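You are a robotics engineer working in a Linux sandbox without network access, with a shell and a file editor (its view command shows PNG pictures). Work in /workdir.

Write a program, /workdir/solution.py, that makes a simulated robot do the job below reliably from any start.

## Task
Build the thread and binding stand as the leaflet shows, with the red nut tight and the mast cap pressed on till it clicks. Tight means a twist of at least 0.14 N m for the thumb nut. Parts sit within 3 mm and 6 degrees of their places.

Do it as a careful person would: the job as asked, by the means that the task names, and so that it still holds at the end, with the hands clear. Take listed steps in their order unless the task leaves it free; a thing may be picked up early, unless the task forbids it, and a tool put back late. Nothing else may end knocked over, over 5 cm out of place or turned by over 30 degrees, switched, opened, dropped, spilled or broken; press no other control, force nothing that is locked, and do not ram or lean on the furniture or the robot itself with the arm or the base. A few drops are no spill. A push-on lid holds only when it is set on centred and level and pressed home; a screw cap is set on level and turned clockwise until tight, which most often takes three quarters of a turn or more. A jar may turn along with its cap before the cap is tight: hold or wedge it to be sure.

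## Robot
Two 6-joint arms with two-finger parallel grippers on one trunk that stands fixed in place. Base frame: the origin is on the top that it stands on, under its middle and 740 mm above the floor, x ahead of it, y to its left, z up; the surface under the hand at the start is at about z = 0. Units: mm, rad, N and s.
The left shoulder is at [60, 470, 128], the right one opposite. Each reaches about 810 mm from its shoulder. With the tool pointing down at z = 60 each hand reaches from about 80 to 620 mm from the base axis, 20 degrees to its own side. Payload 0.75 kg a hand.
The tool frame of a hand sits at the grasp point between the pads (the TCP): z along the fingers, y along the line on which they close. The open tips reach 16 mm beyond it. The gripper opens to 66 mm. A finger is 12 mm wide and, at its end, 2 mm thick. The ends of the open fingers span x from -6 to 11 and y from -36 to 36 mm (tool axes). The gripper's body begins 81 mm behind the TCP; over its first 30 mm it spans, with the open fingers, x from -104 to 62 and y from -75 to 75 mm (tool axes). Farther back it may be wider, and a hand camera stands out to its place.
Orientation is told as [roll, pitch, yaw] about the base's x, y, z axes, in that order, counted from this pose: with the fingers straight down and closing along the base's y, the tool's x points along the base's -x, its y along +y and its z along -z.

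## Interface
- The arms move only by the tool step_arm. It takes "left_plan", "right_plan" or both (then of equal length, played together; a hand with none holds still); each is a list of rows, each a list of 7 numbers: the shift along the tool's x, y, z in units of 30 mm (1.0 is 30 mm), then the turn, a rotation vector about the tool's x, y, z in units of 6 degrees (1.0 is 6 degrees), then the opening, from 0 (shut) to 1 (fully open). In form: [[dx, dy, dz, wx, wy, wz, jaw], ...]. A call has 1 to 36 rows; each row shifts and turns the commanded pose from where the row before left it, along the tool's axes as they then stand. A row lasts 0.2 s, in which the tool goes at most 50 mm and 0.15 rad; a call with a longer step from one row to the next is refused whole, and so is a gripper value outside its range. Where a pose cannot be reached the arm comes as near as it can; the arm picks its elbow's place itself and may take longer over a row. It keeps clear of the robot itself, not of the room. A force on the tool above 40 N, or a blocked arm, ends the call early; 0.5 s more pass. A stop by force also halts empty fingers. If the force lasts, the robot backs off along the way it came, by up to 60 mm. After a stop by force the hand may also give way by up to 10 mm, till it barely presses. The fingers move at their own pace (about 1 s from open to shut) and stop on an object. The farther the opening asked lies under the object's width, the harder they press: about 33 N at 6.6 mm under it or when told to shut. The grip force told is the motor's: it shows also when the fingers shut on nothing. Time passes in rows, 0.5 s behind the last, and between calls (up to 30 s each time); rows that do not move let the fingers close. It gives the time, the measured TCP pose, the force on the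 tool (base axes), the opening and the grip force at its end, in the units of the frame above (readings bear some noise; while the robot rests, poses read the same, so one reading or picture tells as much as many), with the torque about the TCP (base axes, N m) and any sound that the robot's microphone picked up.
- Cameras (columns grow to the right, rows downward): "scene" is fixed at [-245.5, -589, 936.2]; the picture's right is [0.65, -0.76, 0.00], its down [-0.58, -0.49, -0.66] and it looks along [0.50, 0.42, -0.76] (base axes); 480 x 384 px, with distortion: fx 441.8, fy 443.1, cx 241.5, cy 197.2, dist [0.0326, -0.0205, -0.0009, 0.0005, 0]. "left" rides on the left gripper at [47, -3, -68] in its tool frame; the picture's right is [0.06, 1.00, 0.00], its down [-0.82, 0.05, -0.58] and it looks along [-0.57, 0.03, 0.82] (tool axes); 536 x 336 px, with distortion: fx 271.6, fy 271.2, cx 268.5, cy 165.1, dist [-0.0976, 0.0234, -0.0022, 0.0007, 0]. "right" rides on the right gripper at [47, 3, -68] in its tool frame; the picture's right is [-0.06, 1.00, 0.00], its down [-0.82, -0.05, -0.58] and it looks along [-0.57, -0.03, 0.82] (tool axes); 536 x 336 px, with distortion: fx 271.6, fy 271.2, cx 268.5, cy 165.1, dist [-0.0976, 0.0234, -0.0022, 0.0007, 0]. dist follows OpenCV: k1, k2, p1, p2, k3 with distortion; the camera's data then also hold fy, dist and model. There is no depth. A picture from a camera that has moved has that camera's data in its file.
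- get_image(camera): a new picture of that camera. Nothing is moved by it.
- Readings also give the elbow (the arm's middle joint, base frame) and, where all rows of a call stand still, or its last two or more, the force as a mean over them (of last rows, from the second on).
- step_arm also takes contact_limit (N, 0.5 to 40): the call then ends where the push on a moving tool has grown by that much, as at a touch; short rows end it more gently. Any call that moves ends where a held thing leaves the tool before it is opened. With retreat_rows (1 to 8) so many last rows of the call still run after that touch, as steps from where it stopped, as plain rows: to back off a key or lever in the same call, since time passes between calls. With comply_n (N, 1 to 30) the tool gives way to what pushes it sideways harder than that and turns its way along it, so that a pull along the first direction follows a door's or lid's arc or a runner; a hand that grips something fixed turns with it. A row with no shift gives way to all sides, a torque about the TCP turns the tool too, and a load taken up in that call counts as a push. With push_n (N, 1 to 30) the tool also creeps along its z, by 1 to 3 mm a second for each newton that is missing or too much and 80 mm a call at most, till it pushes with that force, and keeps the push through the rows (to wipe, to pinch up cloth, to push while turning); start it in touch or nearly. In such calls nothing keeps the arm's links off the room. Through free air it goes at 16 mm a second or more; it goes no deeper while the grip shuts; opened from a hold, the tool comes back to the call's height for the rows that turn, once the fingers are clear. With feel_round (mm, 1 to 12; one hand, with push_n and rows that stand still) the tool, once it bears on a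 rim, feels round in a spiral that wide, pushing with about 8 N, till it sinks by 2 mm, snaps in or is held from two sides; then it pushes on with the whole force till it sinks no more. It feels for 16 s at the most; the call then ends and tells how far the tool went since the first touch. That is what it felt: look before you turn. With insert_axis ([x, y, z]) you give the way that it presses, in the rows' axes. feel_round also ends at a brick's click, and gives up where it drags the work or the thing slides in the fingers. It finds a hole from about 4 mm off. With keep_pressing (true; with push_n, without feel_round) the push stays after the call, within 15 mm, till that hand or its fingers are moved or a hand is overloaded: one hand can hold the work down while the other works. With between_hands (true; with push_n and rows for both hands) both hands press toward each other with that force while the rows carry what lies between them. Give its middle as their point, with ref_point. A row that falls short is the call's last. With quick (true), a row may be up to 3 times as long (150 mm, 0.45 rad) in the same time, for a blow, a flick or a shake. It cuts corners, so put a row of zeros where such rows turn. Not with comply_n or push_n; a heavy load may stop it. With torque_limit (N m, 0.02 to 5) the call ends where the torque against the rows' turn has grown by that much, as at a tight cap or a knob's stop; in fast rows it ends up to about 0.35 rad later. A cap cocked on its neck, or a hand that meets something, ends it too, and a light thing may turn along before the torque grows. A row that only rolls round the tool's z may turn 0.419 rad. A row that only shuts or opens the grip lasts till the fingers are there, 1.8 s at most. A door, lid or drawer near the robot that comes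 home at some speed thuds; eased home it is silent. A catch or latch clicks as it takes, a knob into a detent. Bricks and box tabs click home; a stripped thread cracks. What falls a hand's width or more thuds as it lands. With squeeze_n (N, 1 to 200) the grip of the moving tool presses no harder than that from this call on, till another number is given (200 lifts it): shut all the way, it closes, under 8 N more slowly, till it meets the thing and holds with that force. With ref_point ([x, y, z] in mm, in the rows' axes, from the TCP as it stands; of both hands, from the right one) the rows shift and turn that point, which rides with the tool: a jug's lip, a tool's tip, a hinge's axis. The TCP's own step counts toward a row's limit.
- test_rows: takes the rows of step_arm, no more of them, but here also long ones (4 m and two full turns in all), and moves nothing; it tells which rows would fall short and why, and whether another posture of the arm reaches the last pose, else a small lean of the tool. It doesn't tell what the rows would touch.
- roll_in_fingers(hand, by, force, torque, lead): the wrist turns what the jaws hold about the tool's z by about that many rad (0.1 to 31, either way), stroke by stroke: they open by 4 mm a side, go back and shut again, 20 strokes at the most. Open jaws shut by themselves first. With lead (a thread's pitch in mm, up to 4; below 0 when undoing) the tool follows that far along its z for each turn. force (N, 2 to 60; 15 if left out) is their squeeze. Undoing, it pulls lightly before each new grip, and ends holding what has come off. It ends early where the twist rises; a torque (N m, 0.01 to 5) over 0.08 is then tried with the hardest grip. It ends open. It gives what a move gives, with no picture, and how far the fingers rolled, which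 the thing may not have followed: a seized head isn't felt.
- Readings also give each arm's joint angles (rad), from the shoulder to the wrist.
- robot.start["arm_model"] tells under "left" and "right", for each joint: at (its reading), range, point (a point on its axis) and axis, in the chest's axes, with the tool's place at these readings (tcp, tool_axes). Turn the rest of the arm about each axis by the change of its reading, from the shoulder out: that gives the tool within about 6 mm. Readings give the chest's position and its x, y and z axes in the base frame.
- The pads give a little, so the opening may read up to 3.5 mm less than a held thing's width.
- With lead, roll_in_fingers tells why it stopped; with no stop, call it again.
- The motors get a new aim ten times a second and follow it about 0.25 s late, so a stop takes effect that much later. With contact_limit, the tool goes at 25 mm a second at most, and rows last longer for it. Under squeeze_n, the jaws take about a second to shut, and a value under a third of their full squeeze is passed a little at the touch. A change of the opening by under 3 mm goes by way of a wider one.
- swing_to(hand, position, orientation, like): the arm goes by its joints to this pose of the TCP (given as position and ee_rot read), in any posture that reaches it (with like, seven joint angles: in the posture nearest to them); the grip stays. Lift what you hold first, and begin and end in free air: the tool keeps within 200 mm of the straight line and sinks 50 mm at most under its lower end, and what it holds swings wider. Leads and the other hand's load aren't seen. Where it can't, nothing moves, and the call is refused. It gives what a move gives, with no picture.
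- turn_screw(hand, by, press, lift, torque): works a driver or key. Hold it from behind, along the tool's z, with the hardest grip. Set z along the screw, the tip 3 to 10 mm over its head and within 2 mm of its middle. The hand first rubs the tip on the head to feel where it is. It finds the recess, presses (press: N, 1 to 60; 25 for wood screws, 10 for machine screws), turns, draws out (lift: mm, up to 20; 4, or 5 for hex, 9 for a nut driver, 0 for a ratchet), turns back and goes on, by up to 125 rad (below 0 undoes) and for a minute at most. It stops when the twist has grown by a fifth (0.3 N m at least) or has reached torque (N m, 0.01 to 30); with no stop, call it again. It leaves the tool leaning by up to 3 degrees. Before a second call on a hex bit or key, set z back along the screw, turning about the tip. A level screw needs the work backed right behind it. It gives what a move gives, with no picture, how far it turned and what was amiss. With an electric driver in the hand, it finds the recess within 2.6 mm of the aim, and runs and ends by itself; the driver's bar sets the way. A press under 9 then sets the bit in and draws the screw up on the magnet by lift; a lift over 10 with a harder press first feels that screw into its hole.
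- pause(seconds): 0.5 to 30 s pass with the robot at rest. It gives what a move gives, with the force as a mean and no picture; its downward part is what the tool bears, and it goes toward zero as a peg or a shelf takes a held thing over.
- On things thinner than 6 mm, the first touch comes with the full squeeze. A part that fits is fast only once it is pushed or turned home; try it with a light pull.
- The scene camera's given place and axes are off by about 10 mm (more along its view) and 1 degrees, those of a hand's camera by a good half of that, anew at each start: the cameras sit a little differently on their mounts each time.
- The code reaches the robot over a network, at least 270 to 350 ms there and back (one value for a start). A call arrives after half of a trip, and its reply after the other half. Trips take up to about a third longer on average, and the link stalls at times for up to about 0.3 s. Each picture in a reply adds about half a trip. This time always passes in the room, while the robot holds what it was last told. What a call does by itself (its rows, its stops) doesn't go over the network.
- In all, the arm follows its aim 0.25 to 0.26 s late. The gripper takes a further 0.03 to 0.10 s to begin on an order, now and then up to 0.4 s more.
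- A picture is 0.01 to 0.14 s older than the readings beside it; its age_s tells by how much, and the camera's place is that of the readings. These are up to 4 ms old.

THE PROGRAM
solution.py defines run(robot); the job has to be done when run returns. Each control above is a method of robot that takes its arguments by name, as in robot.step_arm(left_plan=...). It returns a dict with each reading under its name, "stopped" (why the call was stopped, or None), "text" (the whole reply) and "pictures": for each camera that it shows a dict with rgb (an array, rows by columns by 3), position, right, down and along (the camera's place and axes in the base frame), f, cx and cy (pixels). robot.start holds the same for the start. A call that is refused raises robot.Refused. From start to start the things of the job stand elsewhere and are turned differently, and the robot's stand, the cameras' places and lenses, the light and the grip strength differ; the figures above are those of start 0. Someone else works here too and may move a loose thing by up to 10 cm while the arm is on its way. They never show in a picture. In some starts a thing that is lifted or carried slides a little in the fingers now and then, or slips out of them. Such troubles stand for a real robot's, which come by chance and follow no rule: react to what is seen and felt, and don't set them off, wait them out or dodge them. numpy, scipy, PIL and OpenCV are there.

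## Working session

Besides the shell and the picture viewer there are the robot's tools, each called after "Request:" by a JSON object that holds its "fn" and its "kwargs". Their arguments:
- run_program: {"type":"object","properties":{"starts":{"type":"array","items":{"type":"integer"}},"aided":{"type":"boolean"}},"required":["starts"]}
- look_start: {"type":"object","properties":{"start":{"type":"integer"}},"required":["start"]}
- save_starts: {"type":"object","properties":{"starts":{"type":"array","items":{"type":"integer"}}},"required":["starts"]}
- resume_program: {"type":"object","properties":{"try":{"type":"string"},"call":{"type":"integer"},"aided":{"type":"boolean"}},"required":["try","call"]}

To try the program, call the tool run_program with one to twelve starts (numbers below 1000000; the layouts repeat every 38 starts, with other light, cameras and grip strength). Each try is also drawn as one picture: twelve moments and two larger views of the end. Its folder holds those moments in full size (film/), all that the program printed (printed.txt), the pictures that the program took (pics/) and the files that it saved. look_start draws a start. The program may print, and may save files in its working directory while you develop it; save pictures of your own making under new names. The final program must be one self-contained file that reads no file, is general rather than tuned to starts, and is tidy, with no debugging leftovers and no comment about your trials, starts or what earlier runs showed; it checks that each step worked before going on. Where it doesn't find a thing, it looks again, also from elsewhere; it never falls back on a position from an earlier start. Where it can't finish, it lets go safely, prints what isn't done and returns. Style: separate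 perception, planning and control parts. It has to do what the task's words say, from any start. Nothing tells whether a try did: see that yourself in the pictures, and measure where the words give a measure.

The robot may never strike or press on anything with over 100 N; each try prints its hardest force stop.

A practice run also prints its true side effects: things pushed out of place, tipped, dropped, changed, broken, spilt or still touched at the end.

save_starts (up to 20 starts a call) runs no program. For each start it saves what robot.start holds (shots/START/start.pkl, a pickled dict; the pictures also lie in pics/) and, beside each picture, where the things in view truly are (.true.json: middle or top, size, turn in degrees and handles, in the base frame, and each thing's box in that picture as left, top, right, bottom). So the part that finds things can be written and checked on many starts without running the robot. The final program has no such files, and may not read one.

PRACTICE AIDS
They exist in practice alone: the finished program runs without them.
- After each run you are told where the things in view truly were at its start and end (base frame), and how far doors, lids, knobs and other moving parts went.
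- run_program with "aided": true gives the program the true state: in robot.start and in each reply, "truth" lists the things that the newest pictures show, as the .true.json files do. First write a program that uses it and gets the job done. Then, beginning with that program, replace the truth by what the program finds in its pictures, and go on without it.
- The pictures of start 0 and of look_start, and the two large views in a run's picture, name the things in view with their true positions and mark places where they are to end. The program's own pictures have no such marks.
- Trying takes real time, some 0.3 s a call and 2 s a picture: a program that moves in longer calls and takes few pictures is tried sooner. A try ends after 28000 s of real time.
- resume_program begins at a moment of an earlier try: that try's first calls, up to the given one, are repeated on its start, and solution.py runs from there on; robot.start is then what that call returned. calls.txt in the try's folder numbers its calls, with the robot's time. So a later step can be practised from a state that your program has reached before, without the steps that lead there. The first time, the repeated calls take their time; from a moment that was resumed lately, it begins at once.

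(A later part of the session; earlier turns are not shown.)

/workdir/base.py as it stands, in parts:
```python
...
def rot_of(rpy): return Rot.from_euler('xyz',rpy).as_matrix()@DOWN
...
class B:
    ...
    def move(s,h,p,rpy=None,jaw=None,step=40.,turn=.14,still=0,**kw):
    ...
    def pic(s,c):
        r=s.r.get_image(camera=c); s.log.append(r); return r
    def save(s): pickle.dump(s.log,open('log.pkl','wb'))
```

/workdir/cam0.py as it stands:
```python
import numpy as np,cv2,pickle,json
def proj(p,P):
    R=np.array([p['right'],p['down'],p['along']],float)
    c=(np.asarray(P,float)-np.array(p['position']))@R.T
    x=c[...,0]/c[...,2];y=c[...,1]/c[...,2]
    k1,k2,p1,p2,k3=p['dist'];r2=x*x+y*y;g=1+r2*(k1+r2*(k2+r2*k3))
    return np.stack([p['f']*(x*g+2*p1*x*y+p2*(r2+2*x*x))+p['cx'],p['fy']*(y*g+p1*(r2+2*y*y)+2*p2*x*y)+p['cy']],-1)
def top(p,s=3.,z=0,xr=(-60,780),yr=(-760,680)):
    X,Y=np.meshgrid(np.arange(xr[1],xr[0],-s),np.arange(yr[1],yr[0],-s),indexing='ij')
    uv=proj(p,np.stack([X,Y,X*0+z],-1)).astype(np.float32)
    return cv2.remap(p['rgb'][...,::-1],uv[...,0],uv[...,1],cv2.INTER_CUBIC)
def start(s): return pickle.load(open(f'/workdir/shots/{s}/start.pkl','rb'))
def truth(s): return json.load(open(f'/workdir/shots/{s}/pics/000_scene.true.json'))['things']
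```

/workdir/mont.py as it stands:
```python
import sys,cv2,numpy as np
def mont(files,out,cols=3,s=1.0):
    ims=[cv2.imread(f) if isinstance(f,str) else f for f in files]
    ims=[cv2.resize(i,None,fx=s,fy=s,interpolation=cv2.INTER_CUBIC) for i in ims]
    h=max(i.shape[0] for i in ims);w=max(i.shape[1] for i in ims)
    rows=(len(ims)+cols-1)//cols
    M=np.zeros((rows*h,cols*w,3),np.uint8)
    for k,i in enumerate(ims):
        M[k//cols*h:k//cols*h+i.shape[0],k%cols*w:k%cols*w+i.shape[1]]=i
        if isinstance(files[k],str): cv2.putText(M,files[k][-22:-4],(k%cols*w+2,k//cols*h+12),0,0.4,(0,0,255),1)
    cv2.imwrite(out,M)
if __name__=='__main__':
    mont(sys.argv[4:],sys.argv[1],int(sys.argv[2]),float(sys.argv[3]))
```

View /workdir/v/a.png

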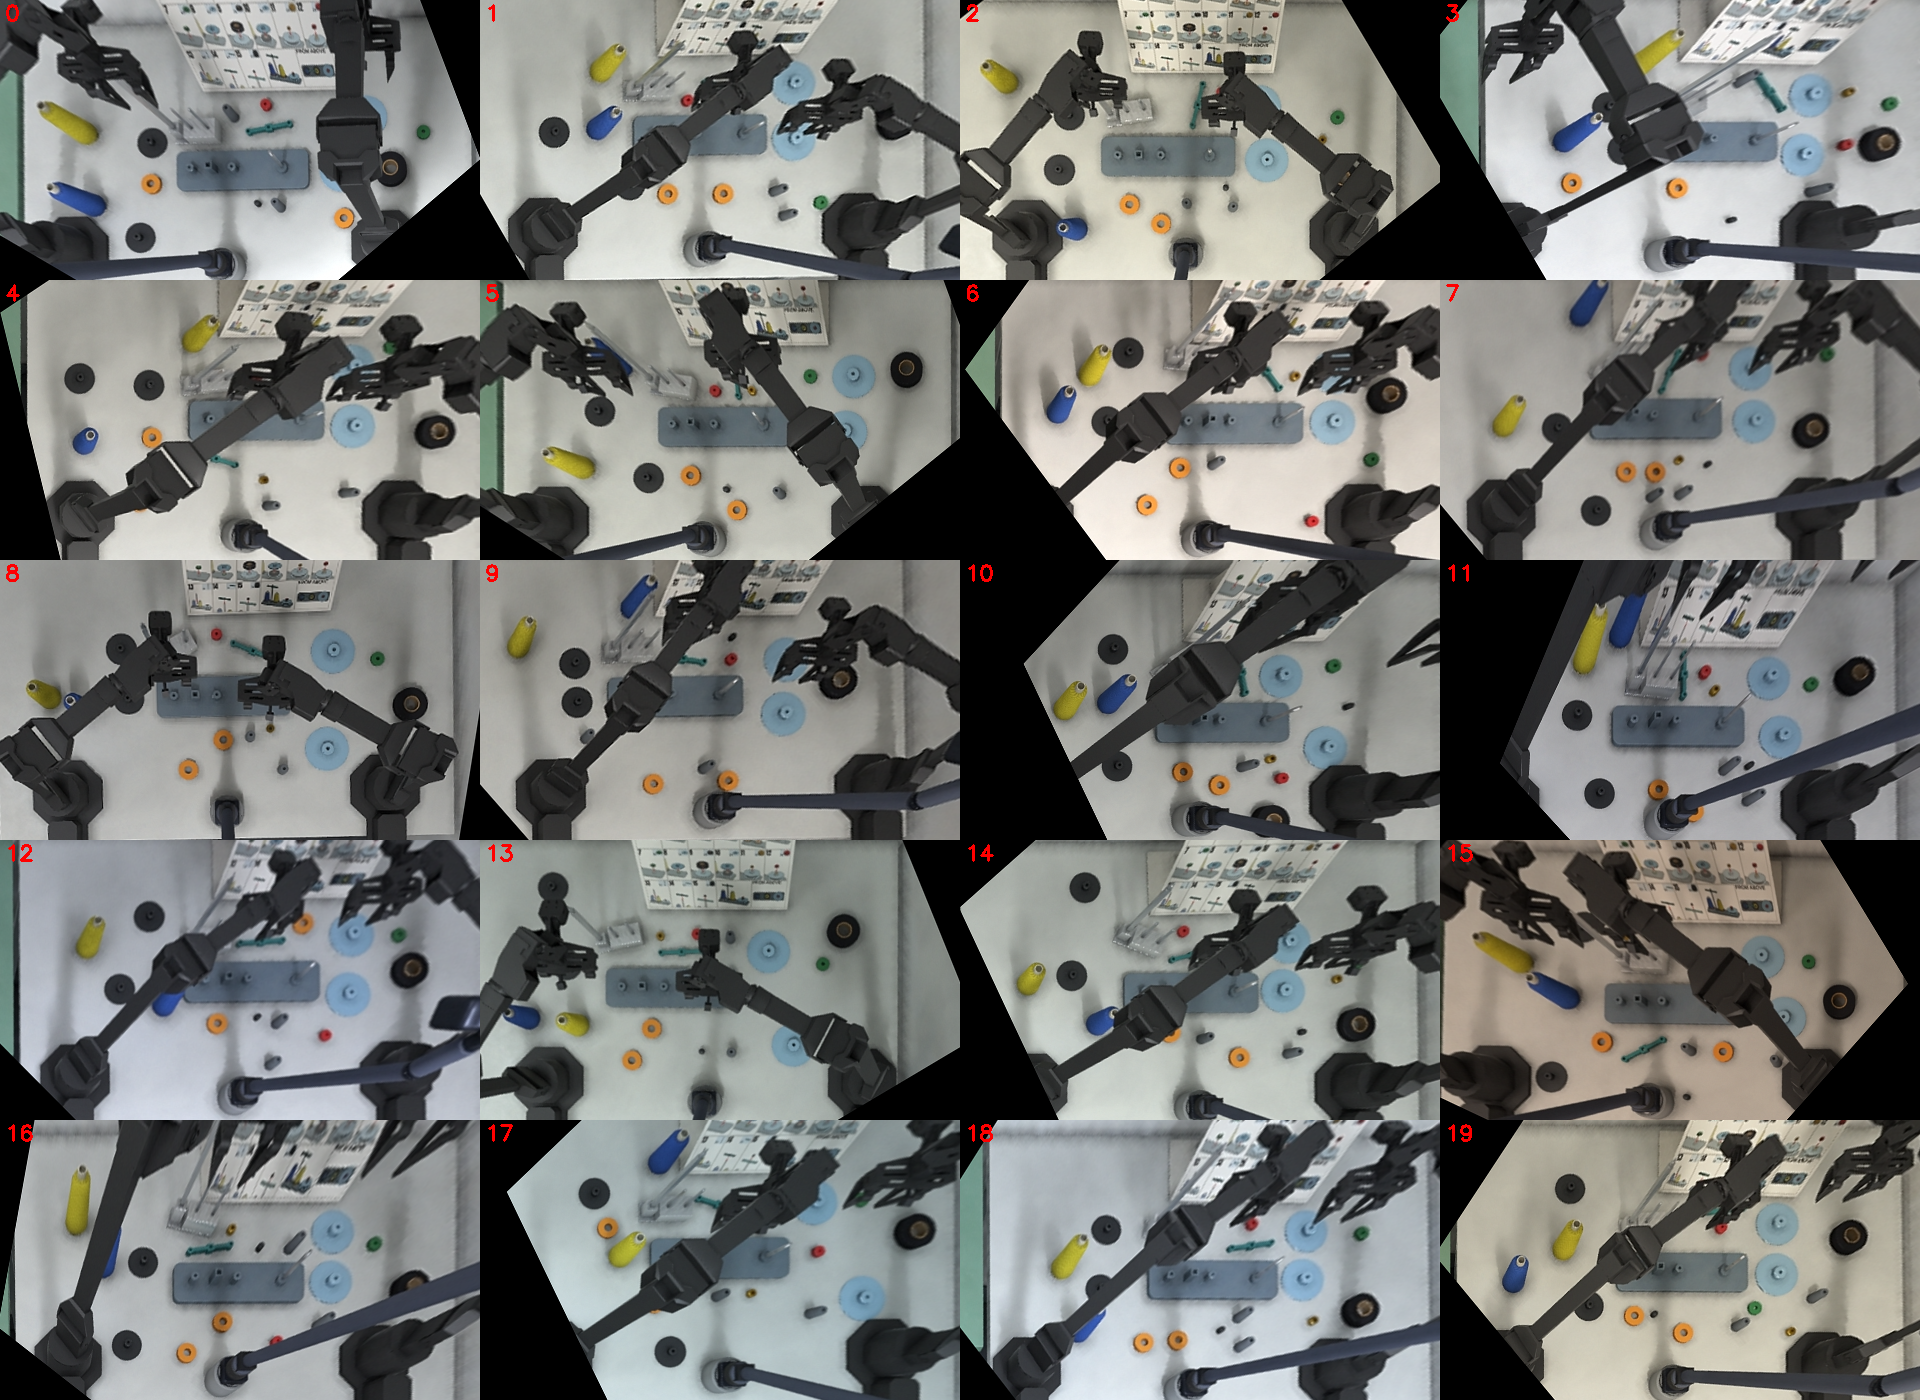

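View /workdir/v/b.png

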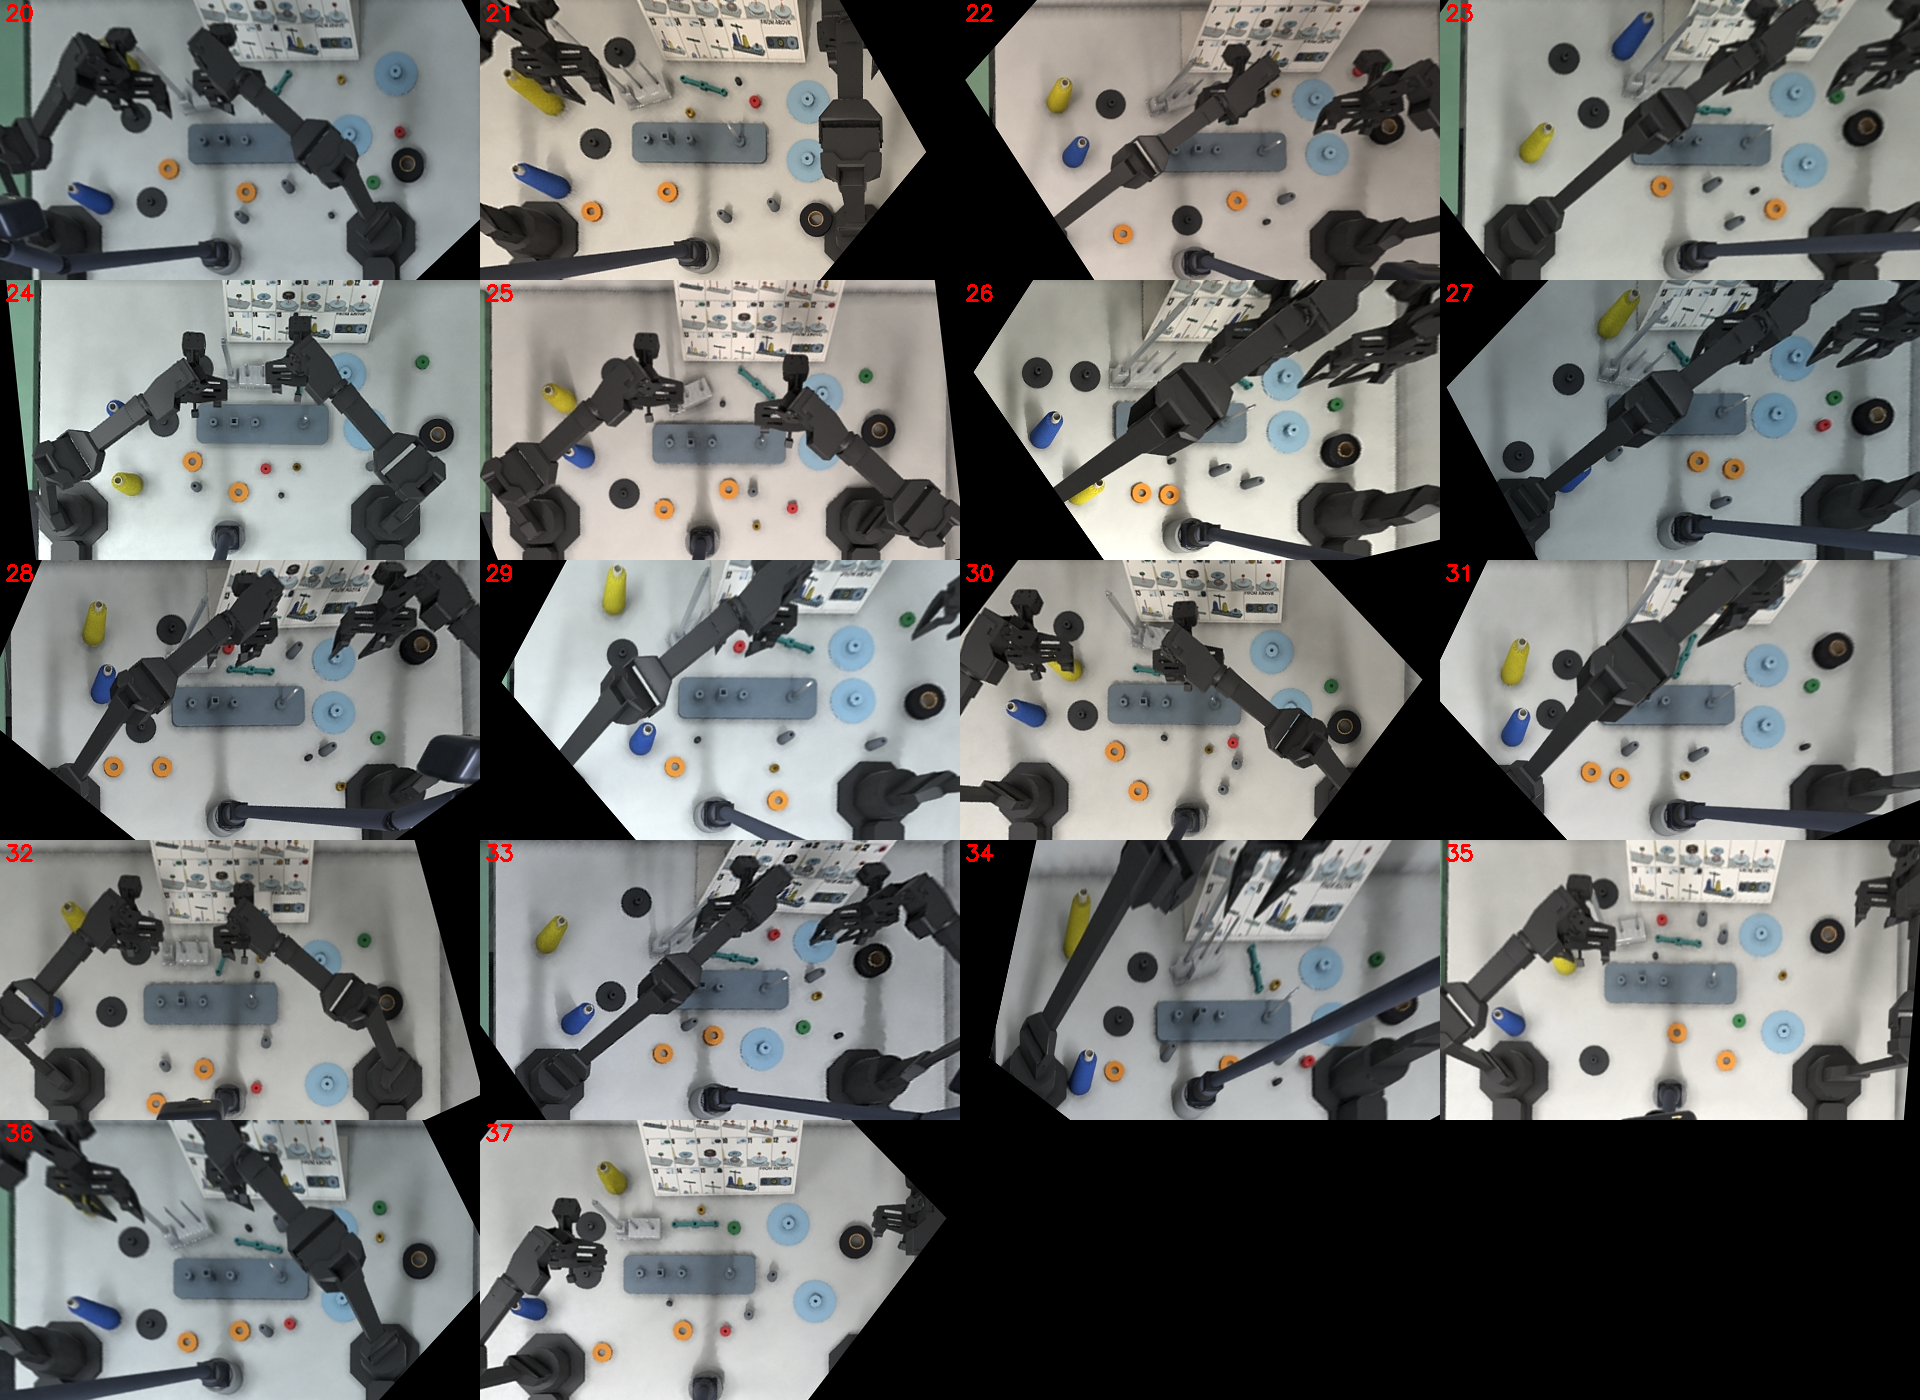

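```bash
cd /workdir; cat > t.py <<'E'
from cam0 import *
from base import *
np.set_printoptions(precision=3)
for s in (0,1,2,3):
  d=start(s)
  for h in ('left','right'):
    m=d['arm_model'][h]
    P=np.array(m['point']);A=np.array(m['axis']);T=np.array(m['tool_axes']).T;t=np.array(m['tcp']);q=np.array(m['at'])
    P=P.copy();A=A.copy()
    # unwind to zero
    for j in range(7):
        if j==2: continue
        R=Rot.from_rotvec(-A[j]*q[j]/np.linalg.norm(A[j])).as_matrix()
        for k in range(j+1,7):
            P[k]=P[j]+R@(P[k]-P[j]);A[k]=R@A[k]
        t=P[j]+R@(t-P[j]);T=R@T
    if s<1: print(h,P,A,t,T,sep='\n')
    else: print(P[3],P[5],t)
    p=d['pictures'][h]; R=rot_of(d[h+'_ee_rot'])
    print(R.T@(p['position']-np.array(d[h+'_position'])),R.T@p['right'],R.T@p['along'],p['f'],p['fy'],p['cx'],p['cy'],p['dist'])
E
python3 t.py
```

```text
left
[[ 60.    470.    -48.   ]
 [ 60.    470.      0.   ]
 [ 60.    470.      0.   ]
 [119.539 470.014 300.078]
 [119.522 470.012 500.06 ]
 [119.569 469.981 600.084]
 [119.638 470.017 704.801]]
[[ 0.  0. -1.]
 [-0.  1.  0.]
 [ 0.  0.  0.]
 [-0.  1.  0.]
 [ 0.  0. -1.]
 [-0.  1.  0.]
 [ 0.  0. -1.]]
[119.542 469.93  799.812]
[[ 1.     0.001 -0.001]
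 [-0.001  1.    -0.   ]
 [ 0.001 -0.     1.   ]]
[ 47.876  -2.768 -69.17 ] [ 0.06   0.998 -0.   ] [-0.575  0.034  0.817] 271.6 271.2 268.5 165.1 [-0.098  0.023 -0.002  0.001  0.   ]
right
[[  60.    -470.     -48.   ]
 [  60.    -470.       0.   ]
 [  60.    -470.       0.   ]
 [ 119.573 -470.023  299.991]
 [ 119.574 -469.961  500.017]
 [ 119.583 -469.979  599.93 ]
 [ 119.521 -470.01   704.64 ]]
[[ 0.  0.  1.]
 [-0.  1.  0.]
 [ 0.  0.  0.]
 [-0.  1.  0.]
 [ 0.  0.  1.]
 [-0.  1.  0.]
 [ 0. -0.  1.]]
[ 119.495 -469.956  799.649]
[[ 1.    -0.001 -0.001]
 [ 0.001  1.    -0.   ]
 [ 0.001  0.     1.   ]]
[ 46.76    1.863 -68.256] [-0.059  0.998 -0.001] [-0.575 -0.033  0.817] 271.6 271.2 268.5 165.1 [-0.098  0.023 -0.002  0.001  0.   ]
[119.589 470.007 300.029] [119.557 470.    599.976] [119.443 470.089 799.704]
[ 45.979  -3.449 -69.39 ] [ 0.061  0.998 -0.002] [-0.573  0.037  0.819] 271.6 271.2 268.5 165.1 [-0.098  0.023 -0.002  0.001  0.   ]
[ 119.542 -470.015  300.04 ] [ 119.495 -470.04   599.983] [ 119.397 -470.019  799.71 ]
[ 47.486   3.691 -67.434] [-0.06   0.998 -0.002] [-0.573 -0.033  0.819] 271.6 271.2 268.5 165.1 [-0.098  0.023 -0.002  0.001  0.   ]
[119.52  469.999 300.06 ] [119.541 469.977 600.121] [119.541 470.018 799.844]
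[ 47.874  -3.345 -69.162] [ 0.061  0.998 -0.   ] [-0.574  0.035  0.818] 271.6 271.2 268.5 165.1 [-0.098  0.023 -0.002  0.001  0.   ]
[ 119.55  -470.045  299.994] [ 119.561 -469.993  600.054] [ 119.597 -470.064  799.779]
[ 46.002   2.464 -68.123] [-0.058  0.998  0.   ] [-0.574 -0.033  0.818] 271.6 271.2 268.5 165.1 [-0.098  0.023 -0.002  0.001  0.   ]
[119.511 470.011 300.074] [119.482 469.961 600.101] [119.35  470.023 799.878]
[ 46.131  -2.587 -69.5  ] [ 0.058  0.998 -0.   ] [-0.574  0.034  0.818] 271.6 271.2 268.5 165.1 [-0.098  0.023 -0.002  0.001  0.   ]
[ 119.54  -470.042  300.007] [ 119.526 -470.046  600.005] [ 119.402 -469.96   799.726]
[ 48.347   3.256 -67.847] [-0.062  0.998  0.001] [-0.574 -0.036  0.818] 271.6 271.2 268.5 165.1 [-0.098  0.023 -0.002  0.001  0.   ]
```

```bash
cd /workdir; cat >> base.py <<'E'
SIDE={'left':1.,'right':-1.}
QLO=np.array([-3.054,-1.815,0.035,-3.054,-1.833,-3.054]);QHI=np.array([3.054,1.222,3.107,3.054,2.199,3.054])
def rz(a): c,s=math.cos(a),math.sin(a); return np.array([[c,-s,0],[s,c,0],[0,0,1.]])
def ry(a): c,s=math.cos(a),math.sin(a); return np.array([[c,0,s],[0,1.,0],[-s,0,c]])
def rx(a): c,s=math.cos(a),math.sin(a); return np.array([[1.,0,0],[0,c,-s],[0,s,c]])
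def fk(h,q):
    g=-SIDE[h]; p=np.array([60,470*SIDE[h],128.])
    R=rz(g*q[0])@ry(q[1]); p=p+R@[59.55,0,300]
    R=R@ry(q[2]); p=p+R@[0,0,300.]
    R=R@rz(g*q[3])@ry(q[4])@rz(g*q[5]); return p+R@[0,0,199.75],R
def ik(h,p,R):
    g=-SIDE[h]; w=np.array(p)-R[:,2]*199.75-[60,470*SIDE[h],128.]
    a=math.atan2(w[1],w[0]); r=math.hypot(w[0],w[1]); d=math.hypot(r,w[2]); L=math.hypot(59.55,300); o=math.atan2(59.55,300)
    c=(d*d-L*L-300**2)/(2*L*300)
    if abs(c)>1: return None
    e=math.acos(c); q1=math.atan2(r,w[2])-math.atan2(300*math.sin(e),L+300*math.cos(e))-o; q2=e+o
    W=(rz(a)@ry(q1+q2)).T@R
    q=np.array([g*a,q1,q2,g*math.atan2(W[1,2],W[0,2]),math.acos(W[2,2]),g*math.atan2(W[2,1],-W[2,0])])
    return q if np.all(q>QLO) and np.all(q<QHI) else None
E
cat base.py > solution.py; cat >> solution.py <<'E'
def look(b,h,target,dist,elev,az):
    # optical axis heading az, depression elev
    pitch=elev-np.radians(55); R=rot_of([0,pitch,az])
    al=R@[-.574,0,.818]; p=np.array(target)-al*dist-R@[47,0,-68]
    if ik(h,p,R) is None: print('unreach',target,elev,az); return
    b.move(h,p,R,step=45); b.pic(h)
def run(robot):
    b=B(robot); r=np.radians
    def tour(h,items,zs=170):
        for t,views in items:
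            p=b.cmd[h][0]; b.move(h,[p[0],p[1],max(p[2],zs)])
            for (d,e,a) in views: look(b,h,t,d,r(e),r(a))
    b.move('left',[250,150,220],[0,0,0])
    S=lambda a,d=150:[(d+70,70,a),(d,88,a),(d+10,55,a),(d+70,70,a)]
    tour('left',[((257,233,5),S(0)),((97,271,10),S(-90)),((280,110,20),S(-50)+[(180,35,-60),(230,70,-60)]),((280,0,20),S(-60)),((280,55,20),[(260,88,-50),(300,70,-10)])])
    b.move('left',[250,150,220],[0,0,0])
    tour('left',[((405,80,40),[(270,40,0),(260,50,-20),(280,50,20)])])
    b.move('left',[250,200,250],[0,0,0])
    tour('left',[((193,402,100),[(220,70,0),(160,88,0),(230,88,0)]),((412,426,80),[(240,60,0),(200,30,0),(240,60,0),(230,88,0)])],250)
    b.move('left',[300,400,280],[0,0,0])
    tour('right',[((396,-587,4),S(0,140)),((447,-414,8),S(0,160)),((283,-488,15),S(0,170)),((399,-286,6),S(20,135)),((399,-130,6),S(40,150)),((468,-115,6),S(40,140)),((272,-175,30),S(45,160)+[(180,35,50),(230,70,50)]),((180,-156,25),S(70,150)+[(180,35,60),(230,70,70)]),((171,-97,8),S(70,140)),((142,-346,5),S(60))])
    b.save()
E
```

```text
(no output)
```

Request:
{"fn": "run_program", "kwargs": {"starts": [0]}}

```text
start 0: the program ran to its end; ended at 177 s after 164 calls; force stops 0; side effects: none; picture: runs/005_start0/film.png
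truly, at the start (base frame, mm): spool pin middle [405.0, 90.0, 56.0], turned -90.0 degrees; cone plate middle [97.0, 271.0, 8.0], turned -28.0 degrees; foam ring middle [257.0, 233.0, 5.0], turned 45.0 degrees; cone holder middle [455.0, -18.0, 21.0], turned -1.0 degrees; blue thread cone middle [193.0, 402.0, 60.0], turned -123.0 degrees; spool pin middle [405.0, 42.0, 56.0], turned -90.0 degrees; cone plate middle [384.0, 232.0, 8.0], turned -84.0 degrees; foam ring middle [142.0, -346.0, 5.0], turned -144.0 degrees; cone holder middle [180.0, -156.0, 21.0], turned 46.0 degrees; yellow thread cone middle [412.0, 426.0, 60.0], turned 166.0 degrees; felt brake ring middle [396.0, -587.0, 4.0], turned -97.0 degrees; reel disc middle [290.0, -339.0, 8.0], turned -173.0 degrees; reel disc middle [447.0, -414.0, 8.0], turned 89.0 degrees; small binding roll middle [283.0, -488.0, 11.0], turned -80.0 degrees; brass collar middle [399.0, -286.0, 6.0], turned 160.0 degrees; square mast middle [405.0, 138.0, 129.0], turned -90.0 degrees
truly, at the end (base frame, mm): spool pin middle [405.0, 90.0, 56.0], turned -90.0 degrees; cone plate middle [97.0, 271.0, 8.0], turned -28.0 degrees; foam ring middle [285.0, 300.0, 5.0], turned 48.0 degrees; cone holder middle [455.0, -18.0, 21.0], turned -1.0 degrees; blue thread cone middle [193.0, 402.0, 60.0], turned -123.0 degrees; spool pin middle [405.0, 42.0, 56.0], turned -90.0 degrees; cone plate middle [384.0, 232.0, 8.0], turned -84.0 degrees; foam ring middle [142.0, -346.0, 5.0], turned -144.0 degrees; cone holder middle [180.0, -156.0, 21.0], turned 46.0 degrees; yellow thread cone middle [412.0, 426.0, 60.0], turned 166.0 degrees; felt brake ring middle [396.0, -587.0, 4.0], turned -97.0 degrees; reel disc middle [290.0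, -339.0, 8.0], turned -173.0 degrees; reel disc middle [447.0, -414.0, 8.0], turned 89.0 degrees; small binding roll middle [283.0, -488.0, 11.0], turned -80.0 degrees; brass collar middle [399.0, -286.0, 6.0], turned 160.0 degrees; square mast middle [405.0, 138.0, 129.0], turned -90.0 degrees
8.4, -216.9, 168.9] [-0.012, 0.266, 0.873] F [-2.7, -4.7, -3.1] op 66.2 None t 144.8 [] 0.8
right cmd [ 163.72 -200.73  153.66] [0.   0.26 1.22] got [165.5, -198.8, 150.9] [-0.016, 0.279, 1.211] F [3.5, 7.3, 1.1] op 66.2 None t 146.3 [] 0.9
right cmd [ 178.97 -158.82   92.17] [-0.    0.58  1.22] got [179.6, -160.6, 90.1] [-0.019, 0.581, 1.215] F [-1.7, -7.3, -0.4] op 66.2 None t 148.5 [] 1.3
right cmd [ 164.66 -198.14   87.88] [0.   0.   1.22] got [166.1, -200.2, 85.4] [-0.016, 0.023, 1.218] F [2.8, 5.6, 0.6] op 66.2 None t 150.8 [] 1.4
right cmd [ 163.72 -200.73  153.66] [0.   0.26 1.22] got [164.2, -203.0, 151.2] [-0.017, 0.269, 1.217] F [-2.2, -5.5, -1.9] op 66.2 None t 152.7 [] 1.2
right cmd [ 139.99 -225.3    80.2 ] [ 0.   -0.35  1.05] got [142.1, -228.8, 79.4] [-0.021, -0.333, 1.051] F [2.1, 4.5, -0.5] op 66.2 None t 155.0 [] 1.4
right cmd [ 162.55 -203.95  163.05] [0.   0.26 1.22] got [161.3, -206.4, 160.3] [-0.017, 0.262, 1.22] F [-2.9, -5.9, -2.7] op 66.2 None t 157.4 [] 1.5
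right cmd [ 162.55 -203.95  170.  ] [0.   0.26 1.22] got [161.4, -206.1, 166.5] [-0.017, 0.271, 1.221] F [-1.6, -3.7, -2.6] op 66.2 None t 159.0 [] 1.0
right cmd [ 155.89 -138.51  127.28] [0.   0.26 1.22] got [157.3, -144.8, 126.8] [-0.018, 0.277, 1.222] F [-1.0, -5.2, -1.2] op 66.2 None t 160.2 [] 1.0
right cmd [170.1  -99.48  65.18] [-0.    0.58  1.22] got [170.8, -102.8, 63.1] [-0.025, 0.581, 1.211] F [-2.4, -7.1, 0.0] op 66.2 None t 162.2 [] 1.3
right cmd [ 157.63 -133.74   62.7 ] [0.   0.   1.22] got [159.8, -137.4, 55.8] [-0.016, 0.026, 1.222] F [3.4, 7.8, -2.7] op 66.2 None t 164.6 [] 1.6
right cmd [ 155.89 -138.51  127.28] [0.   0.26 1.22] got [155.2, -142.5, 120.3] [-0.019, 0.26, 1.222] F [-2.1, -5.7, -0.8] op 66.2 None t 166.3 [] 1.2
right cmd [ 155.89 -138.51  170.  ] [0.   0.26 1.22] got [155.4, -141.3, 159.0] [-0.021, 0.283, 1.222] F [0.0, 1.0, -4.2] op 66.2 None t 168.1 [] 1.1
right cmd [ 118.2  -387.22  133.66] [0.   0.26 1.05] got [119.9, -388.5, 133.8] [-0.014, 0.252, 1.044] F [0.8, 2.4, 0.9] op 66.2 None t 170.1 [] 1.6
right cmd [ 140.5  -348.6    72.17] [0.   0.58 1.05] got [141.5, -353.9, 71.2] [-0.014, 0.581, 1.04] F [-2.5, -4.8, 1.2] op 66.2 None t 172.3 [] 1.1
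right cmd [ 119.58 -384.83   67.88] [0.   0.   1.05] got [130.7, -371.7, 69.0] [-0.016, 0.234, 1.044] F [3.5, 4.7, 1.6] op 66.2 None t 174.4 [] 1.1
right cmd [ 118.2  -387.22  133.66] [0.   0.26 1.05] got [136.0, -364.2, 132.6] [-0.014, 0.487, 1.04] F [-3.7, -2.2, -1.7] op 66.2 None t 176.1 [] 0.8
```

```bash
cd /workdir; grep unreach runs/005_start0/printed.txt; python3 -c "
from mont import *
import glob
fs=sorted(glob.glob('runs/005_start0/pics/*_left.png'))[1:]
print(len(fs))
mont(fs,'v/a.png',5,0.75)
fs=sorted(glob.glob('runs/005_start0/pics/*_right.png'))[1:]
print(len(fs))
mont(fs,'v/b.png',6,0.6)"
```

```text
unreach (280, 0, 20) 1.53588974175501 -1.0471975511965976
unreach (280, 55, 20) 1.53588974175501 -0.8726646259971648
unreach (468, -115, 6) 1.53588974175501 0.6981317007977318
28
43
```

View /workdir/v/a.png

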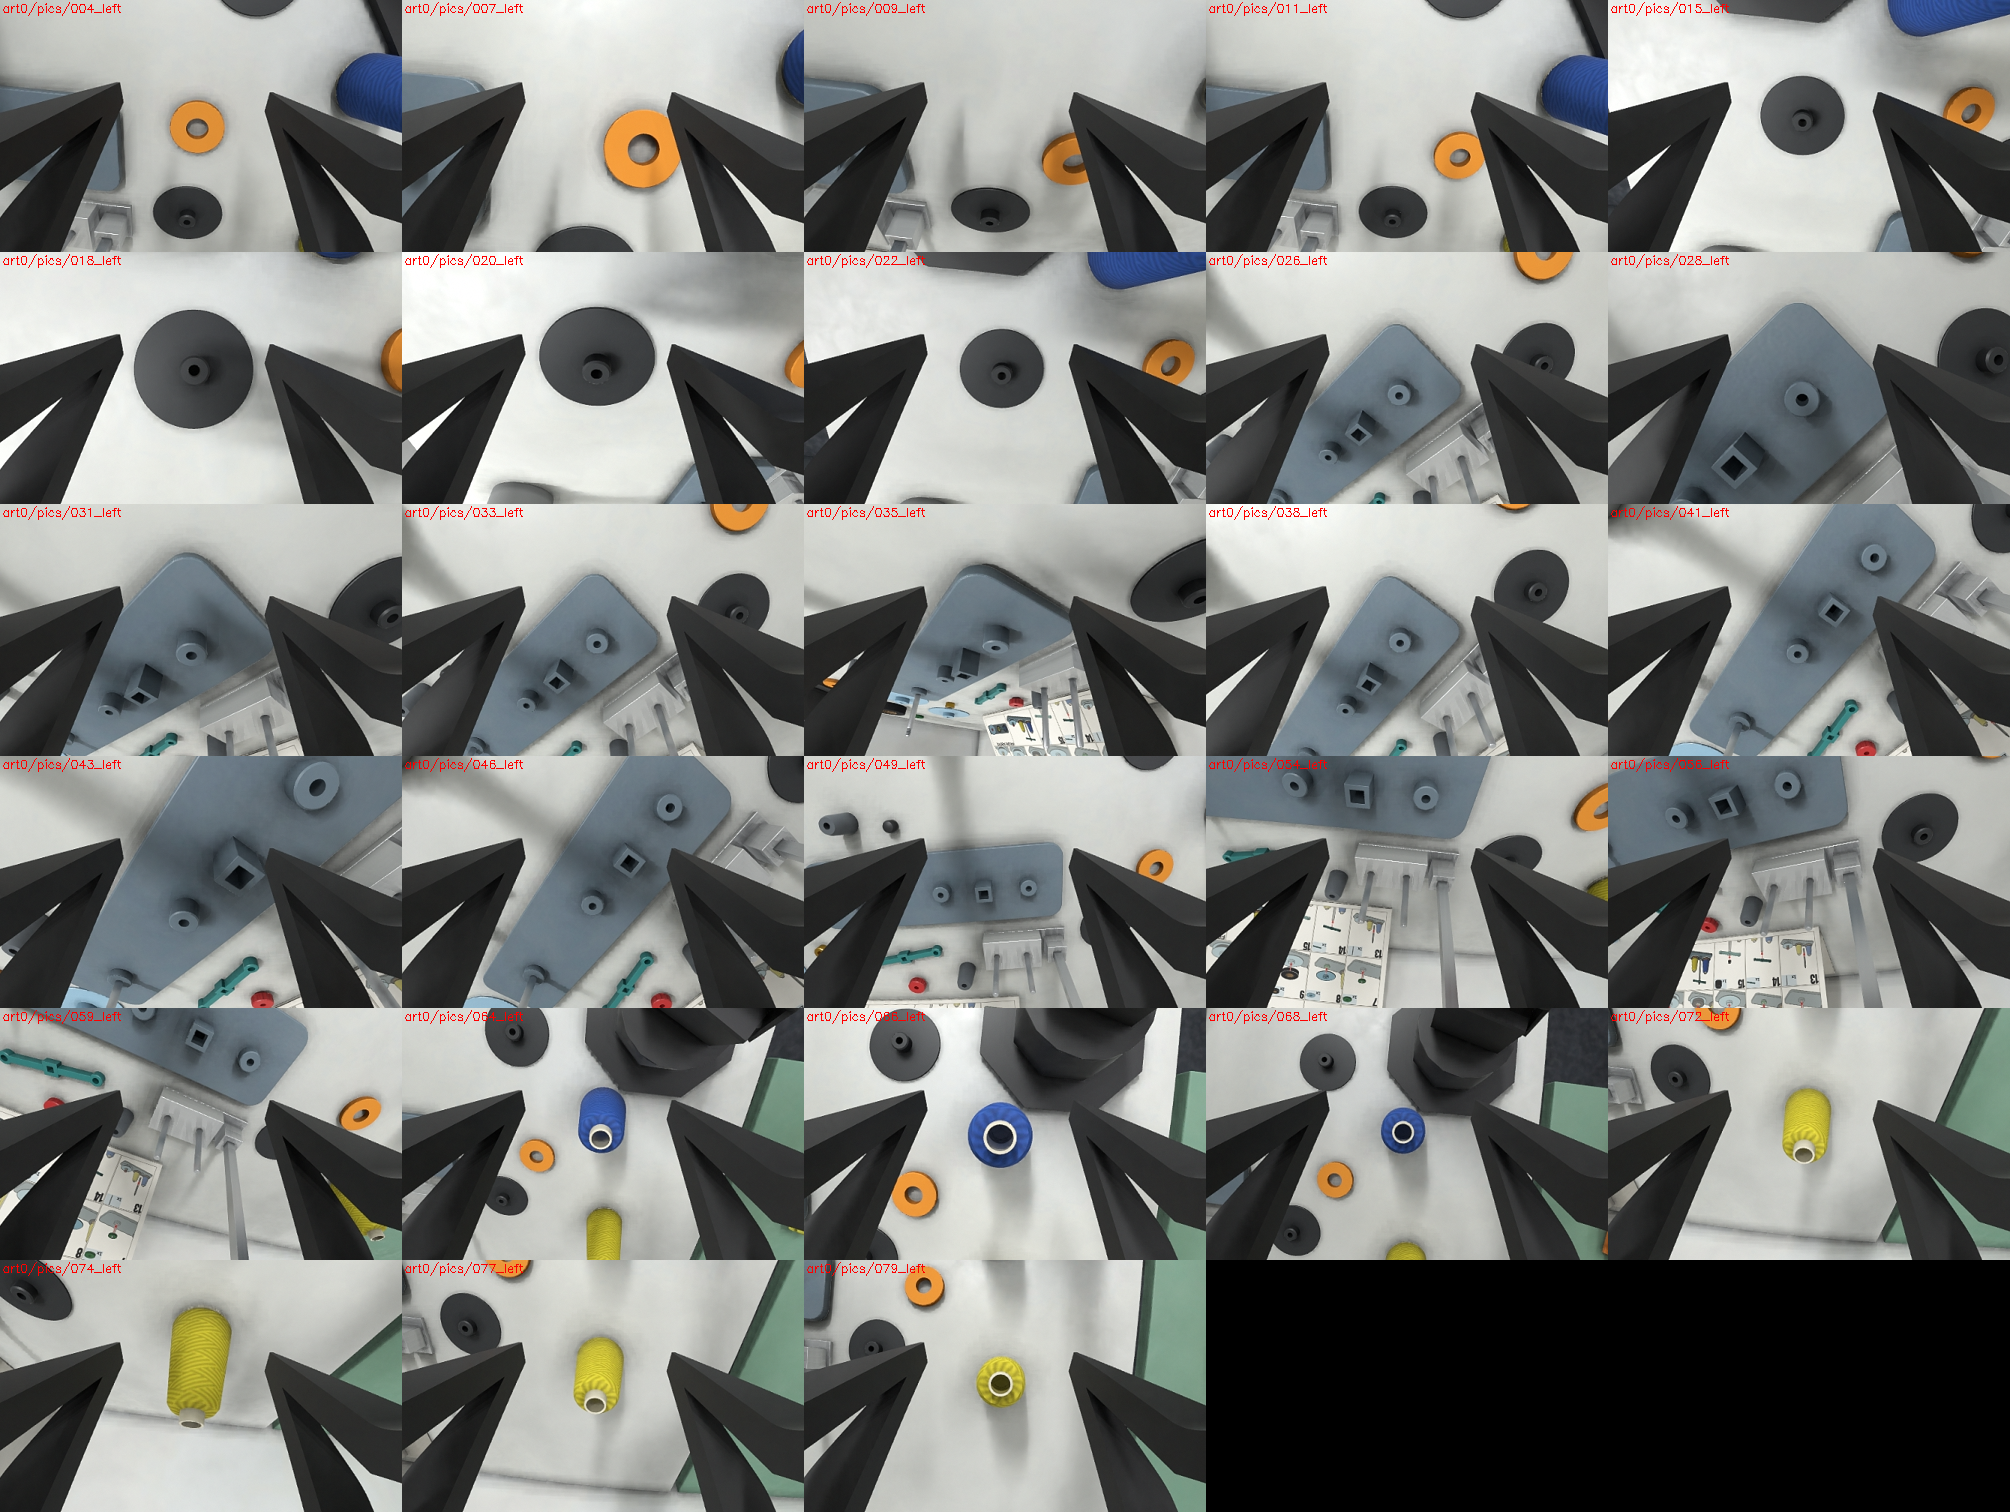

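View /workdir/v/b.png

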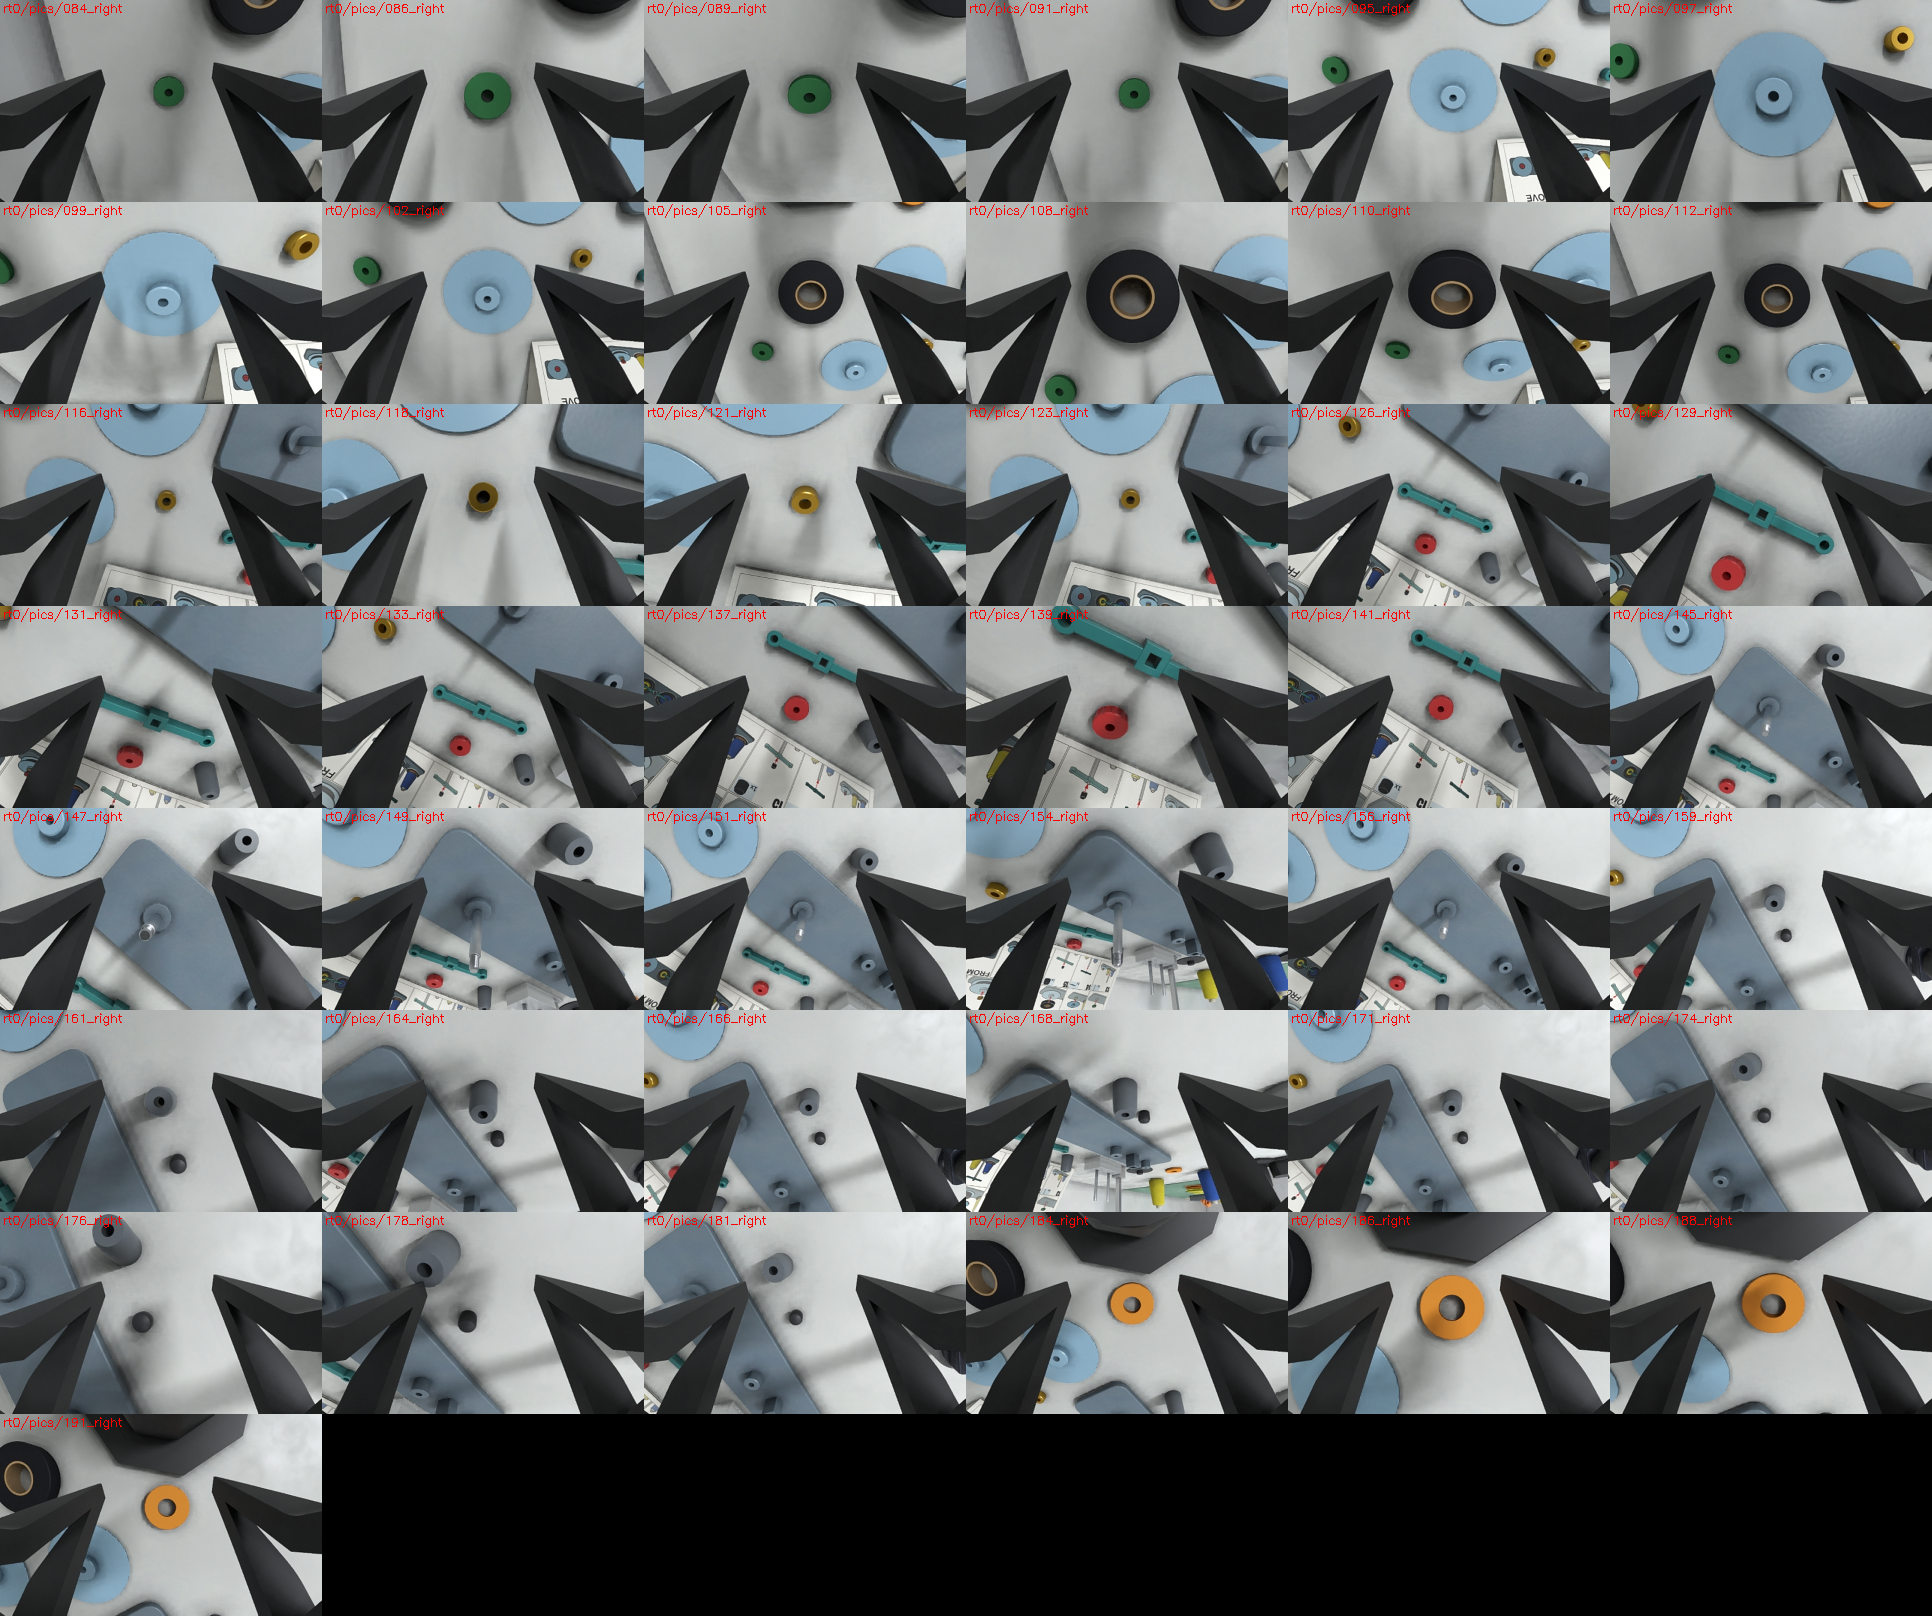

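```bash
cd /workdir; python3 -c "
from mont import *
def c(n,x,y,w=130):
    import glob
    im=cv2.imread(glob.glob(f'runs/005_start0/pics/{n:03d}_*.png')[0]); im=cv2.copyMakeBorder(im,200,200,200,200,0)
    im=im[200+y-w//2:200+y+w//2,200+x-w//2:200+x+w//2]
    im=(255*(im/255.)**0.8).astype(np.uint8)
    return cv2.rotate(cv2.resize(im,(390,390),interpolation=cv2.INTER_CUBIC),cv2.ROTATE_180)
mont([c(28,258,195,80),c(28,175,280,100),c(43,315,150,100),c(35,230,200,130),c(20,258,150,100),
c(154,252,205,140),c(149,262,210,140),c(147,250,190,90),c(139,240,195,90),c(139,310,90,110),
c(178,240,180,60),c(176,238,183,60),c(168,275,155,100),c(178,190,80,120),c(121,268,160,80),
c(54,270,170,160),c(56,270,170,160),c(74,260,150,180),c(66,262,170,110),c(99,270,160,110)],'v/a.png',5,1)"
```

```text
(no output)
```

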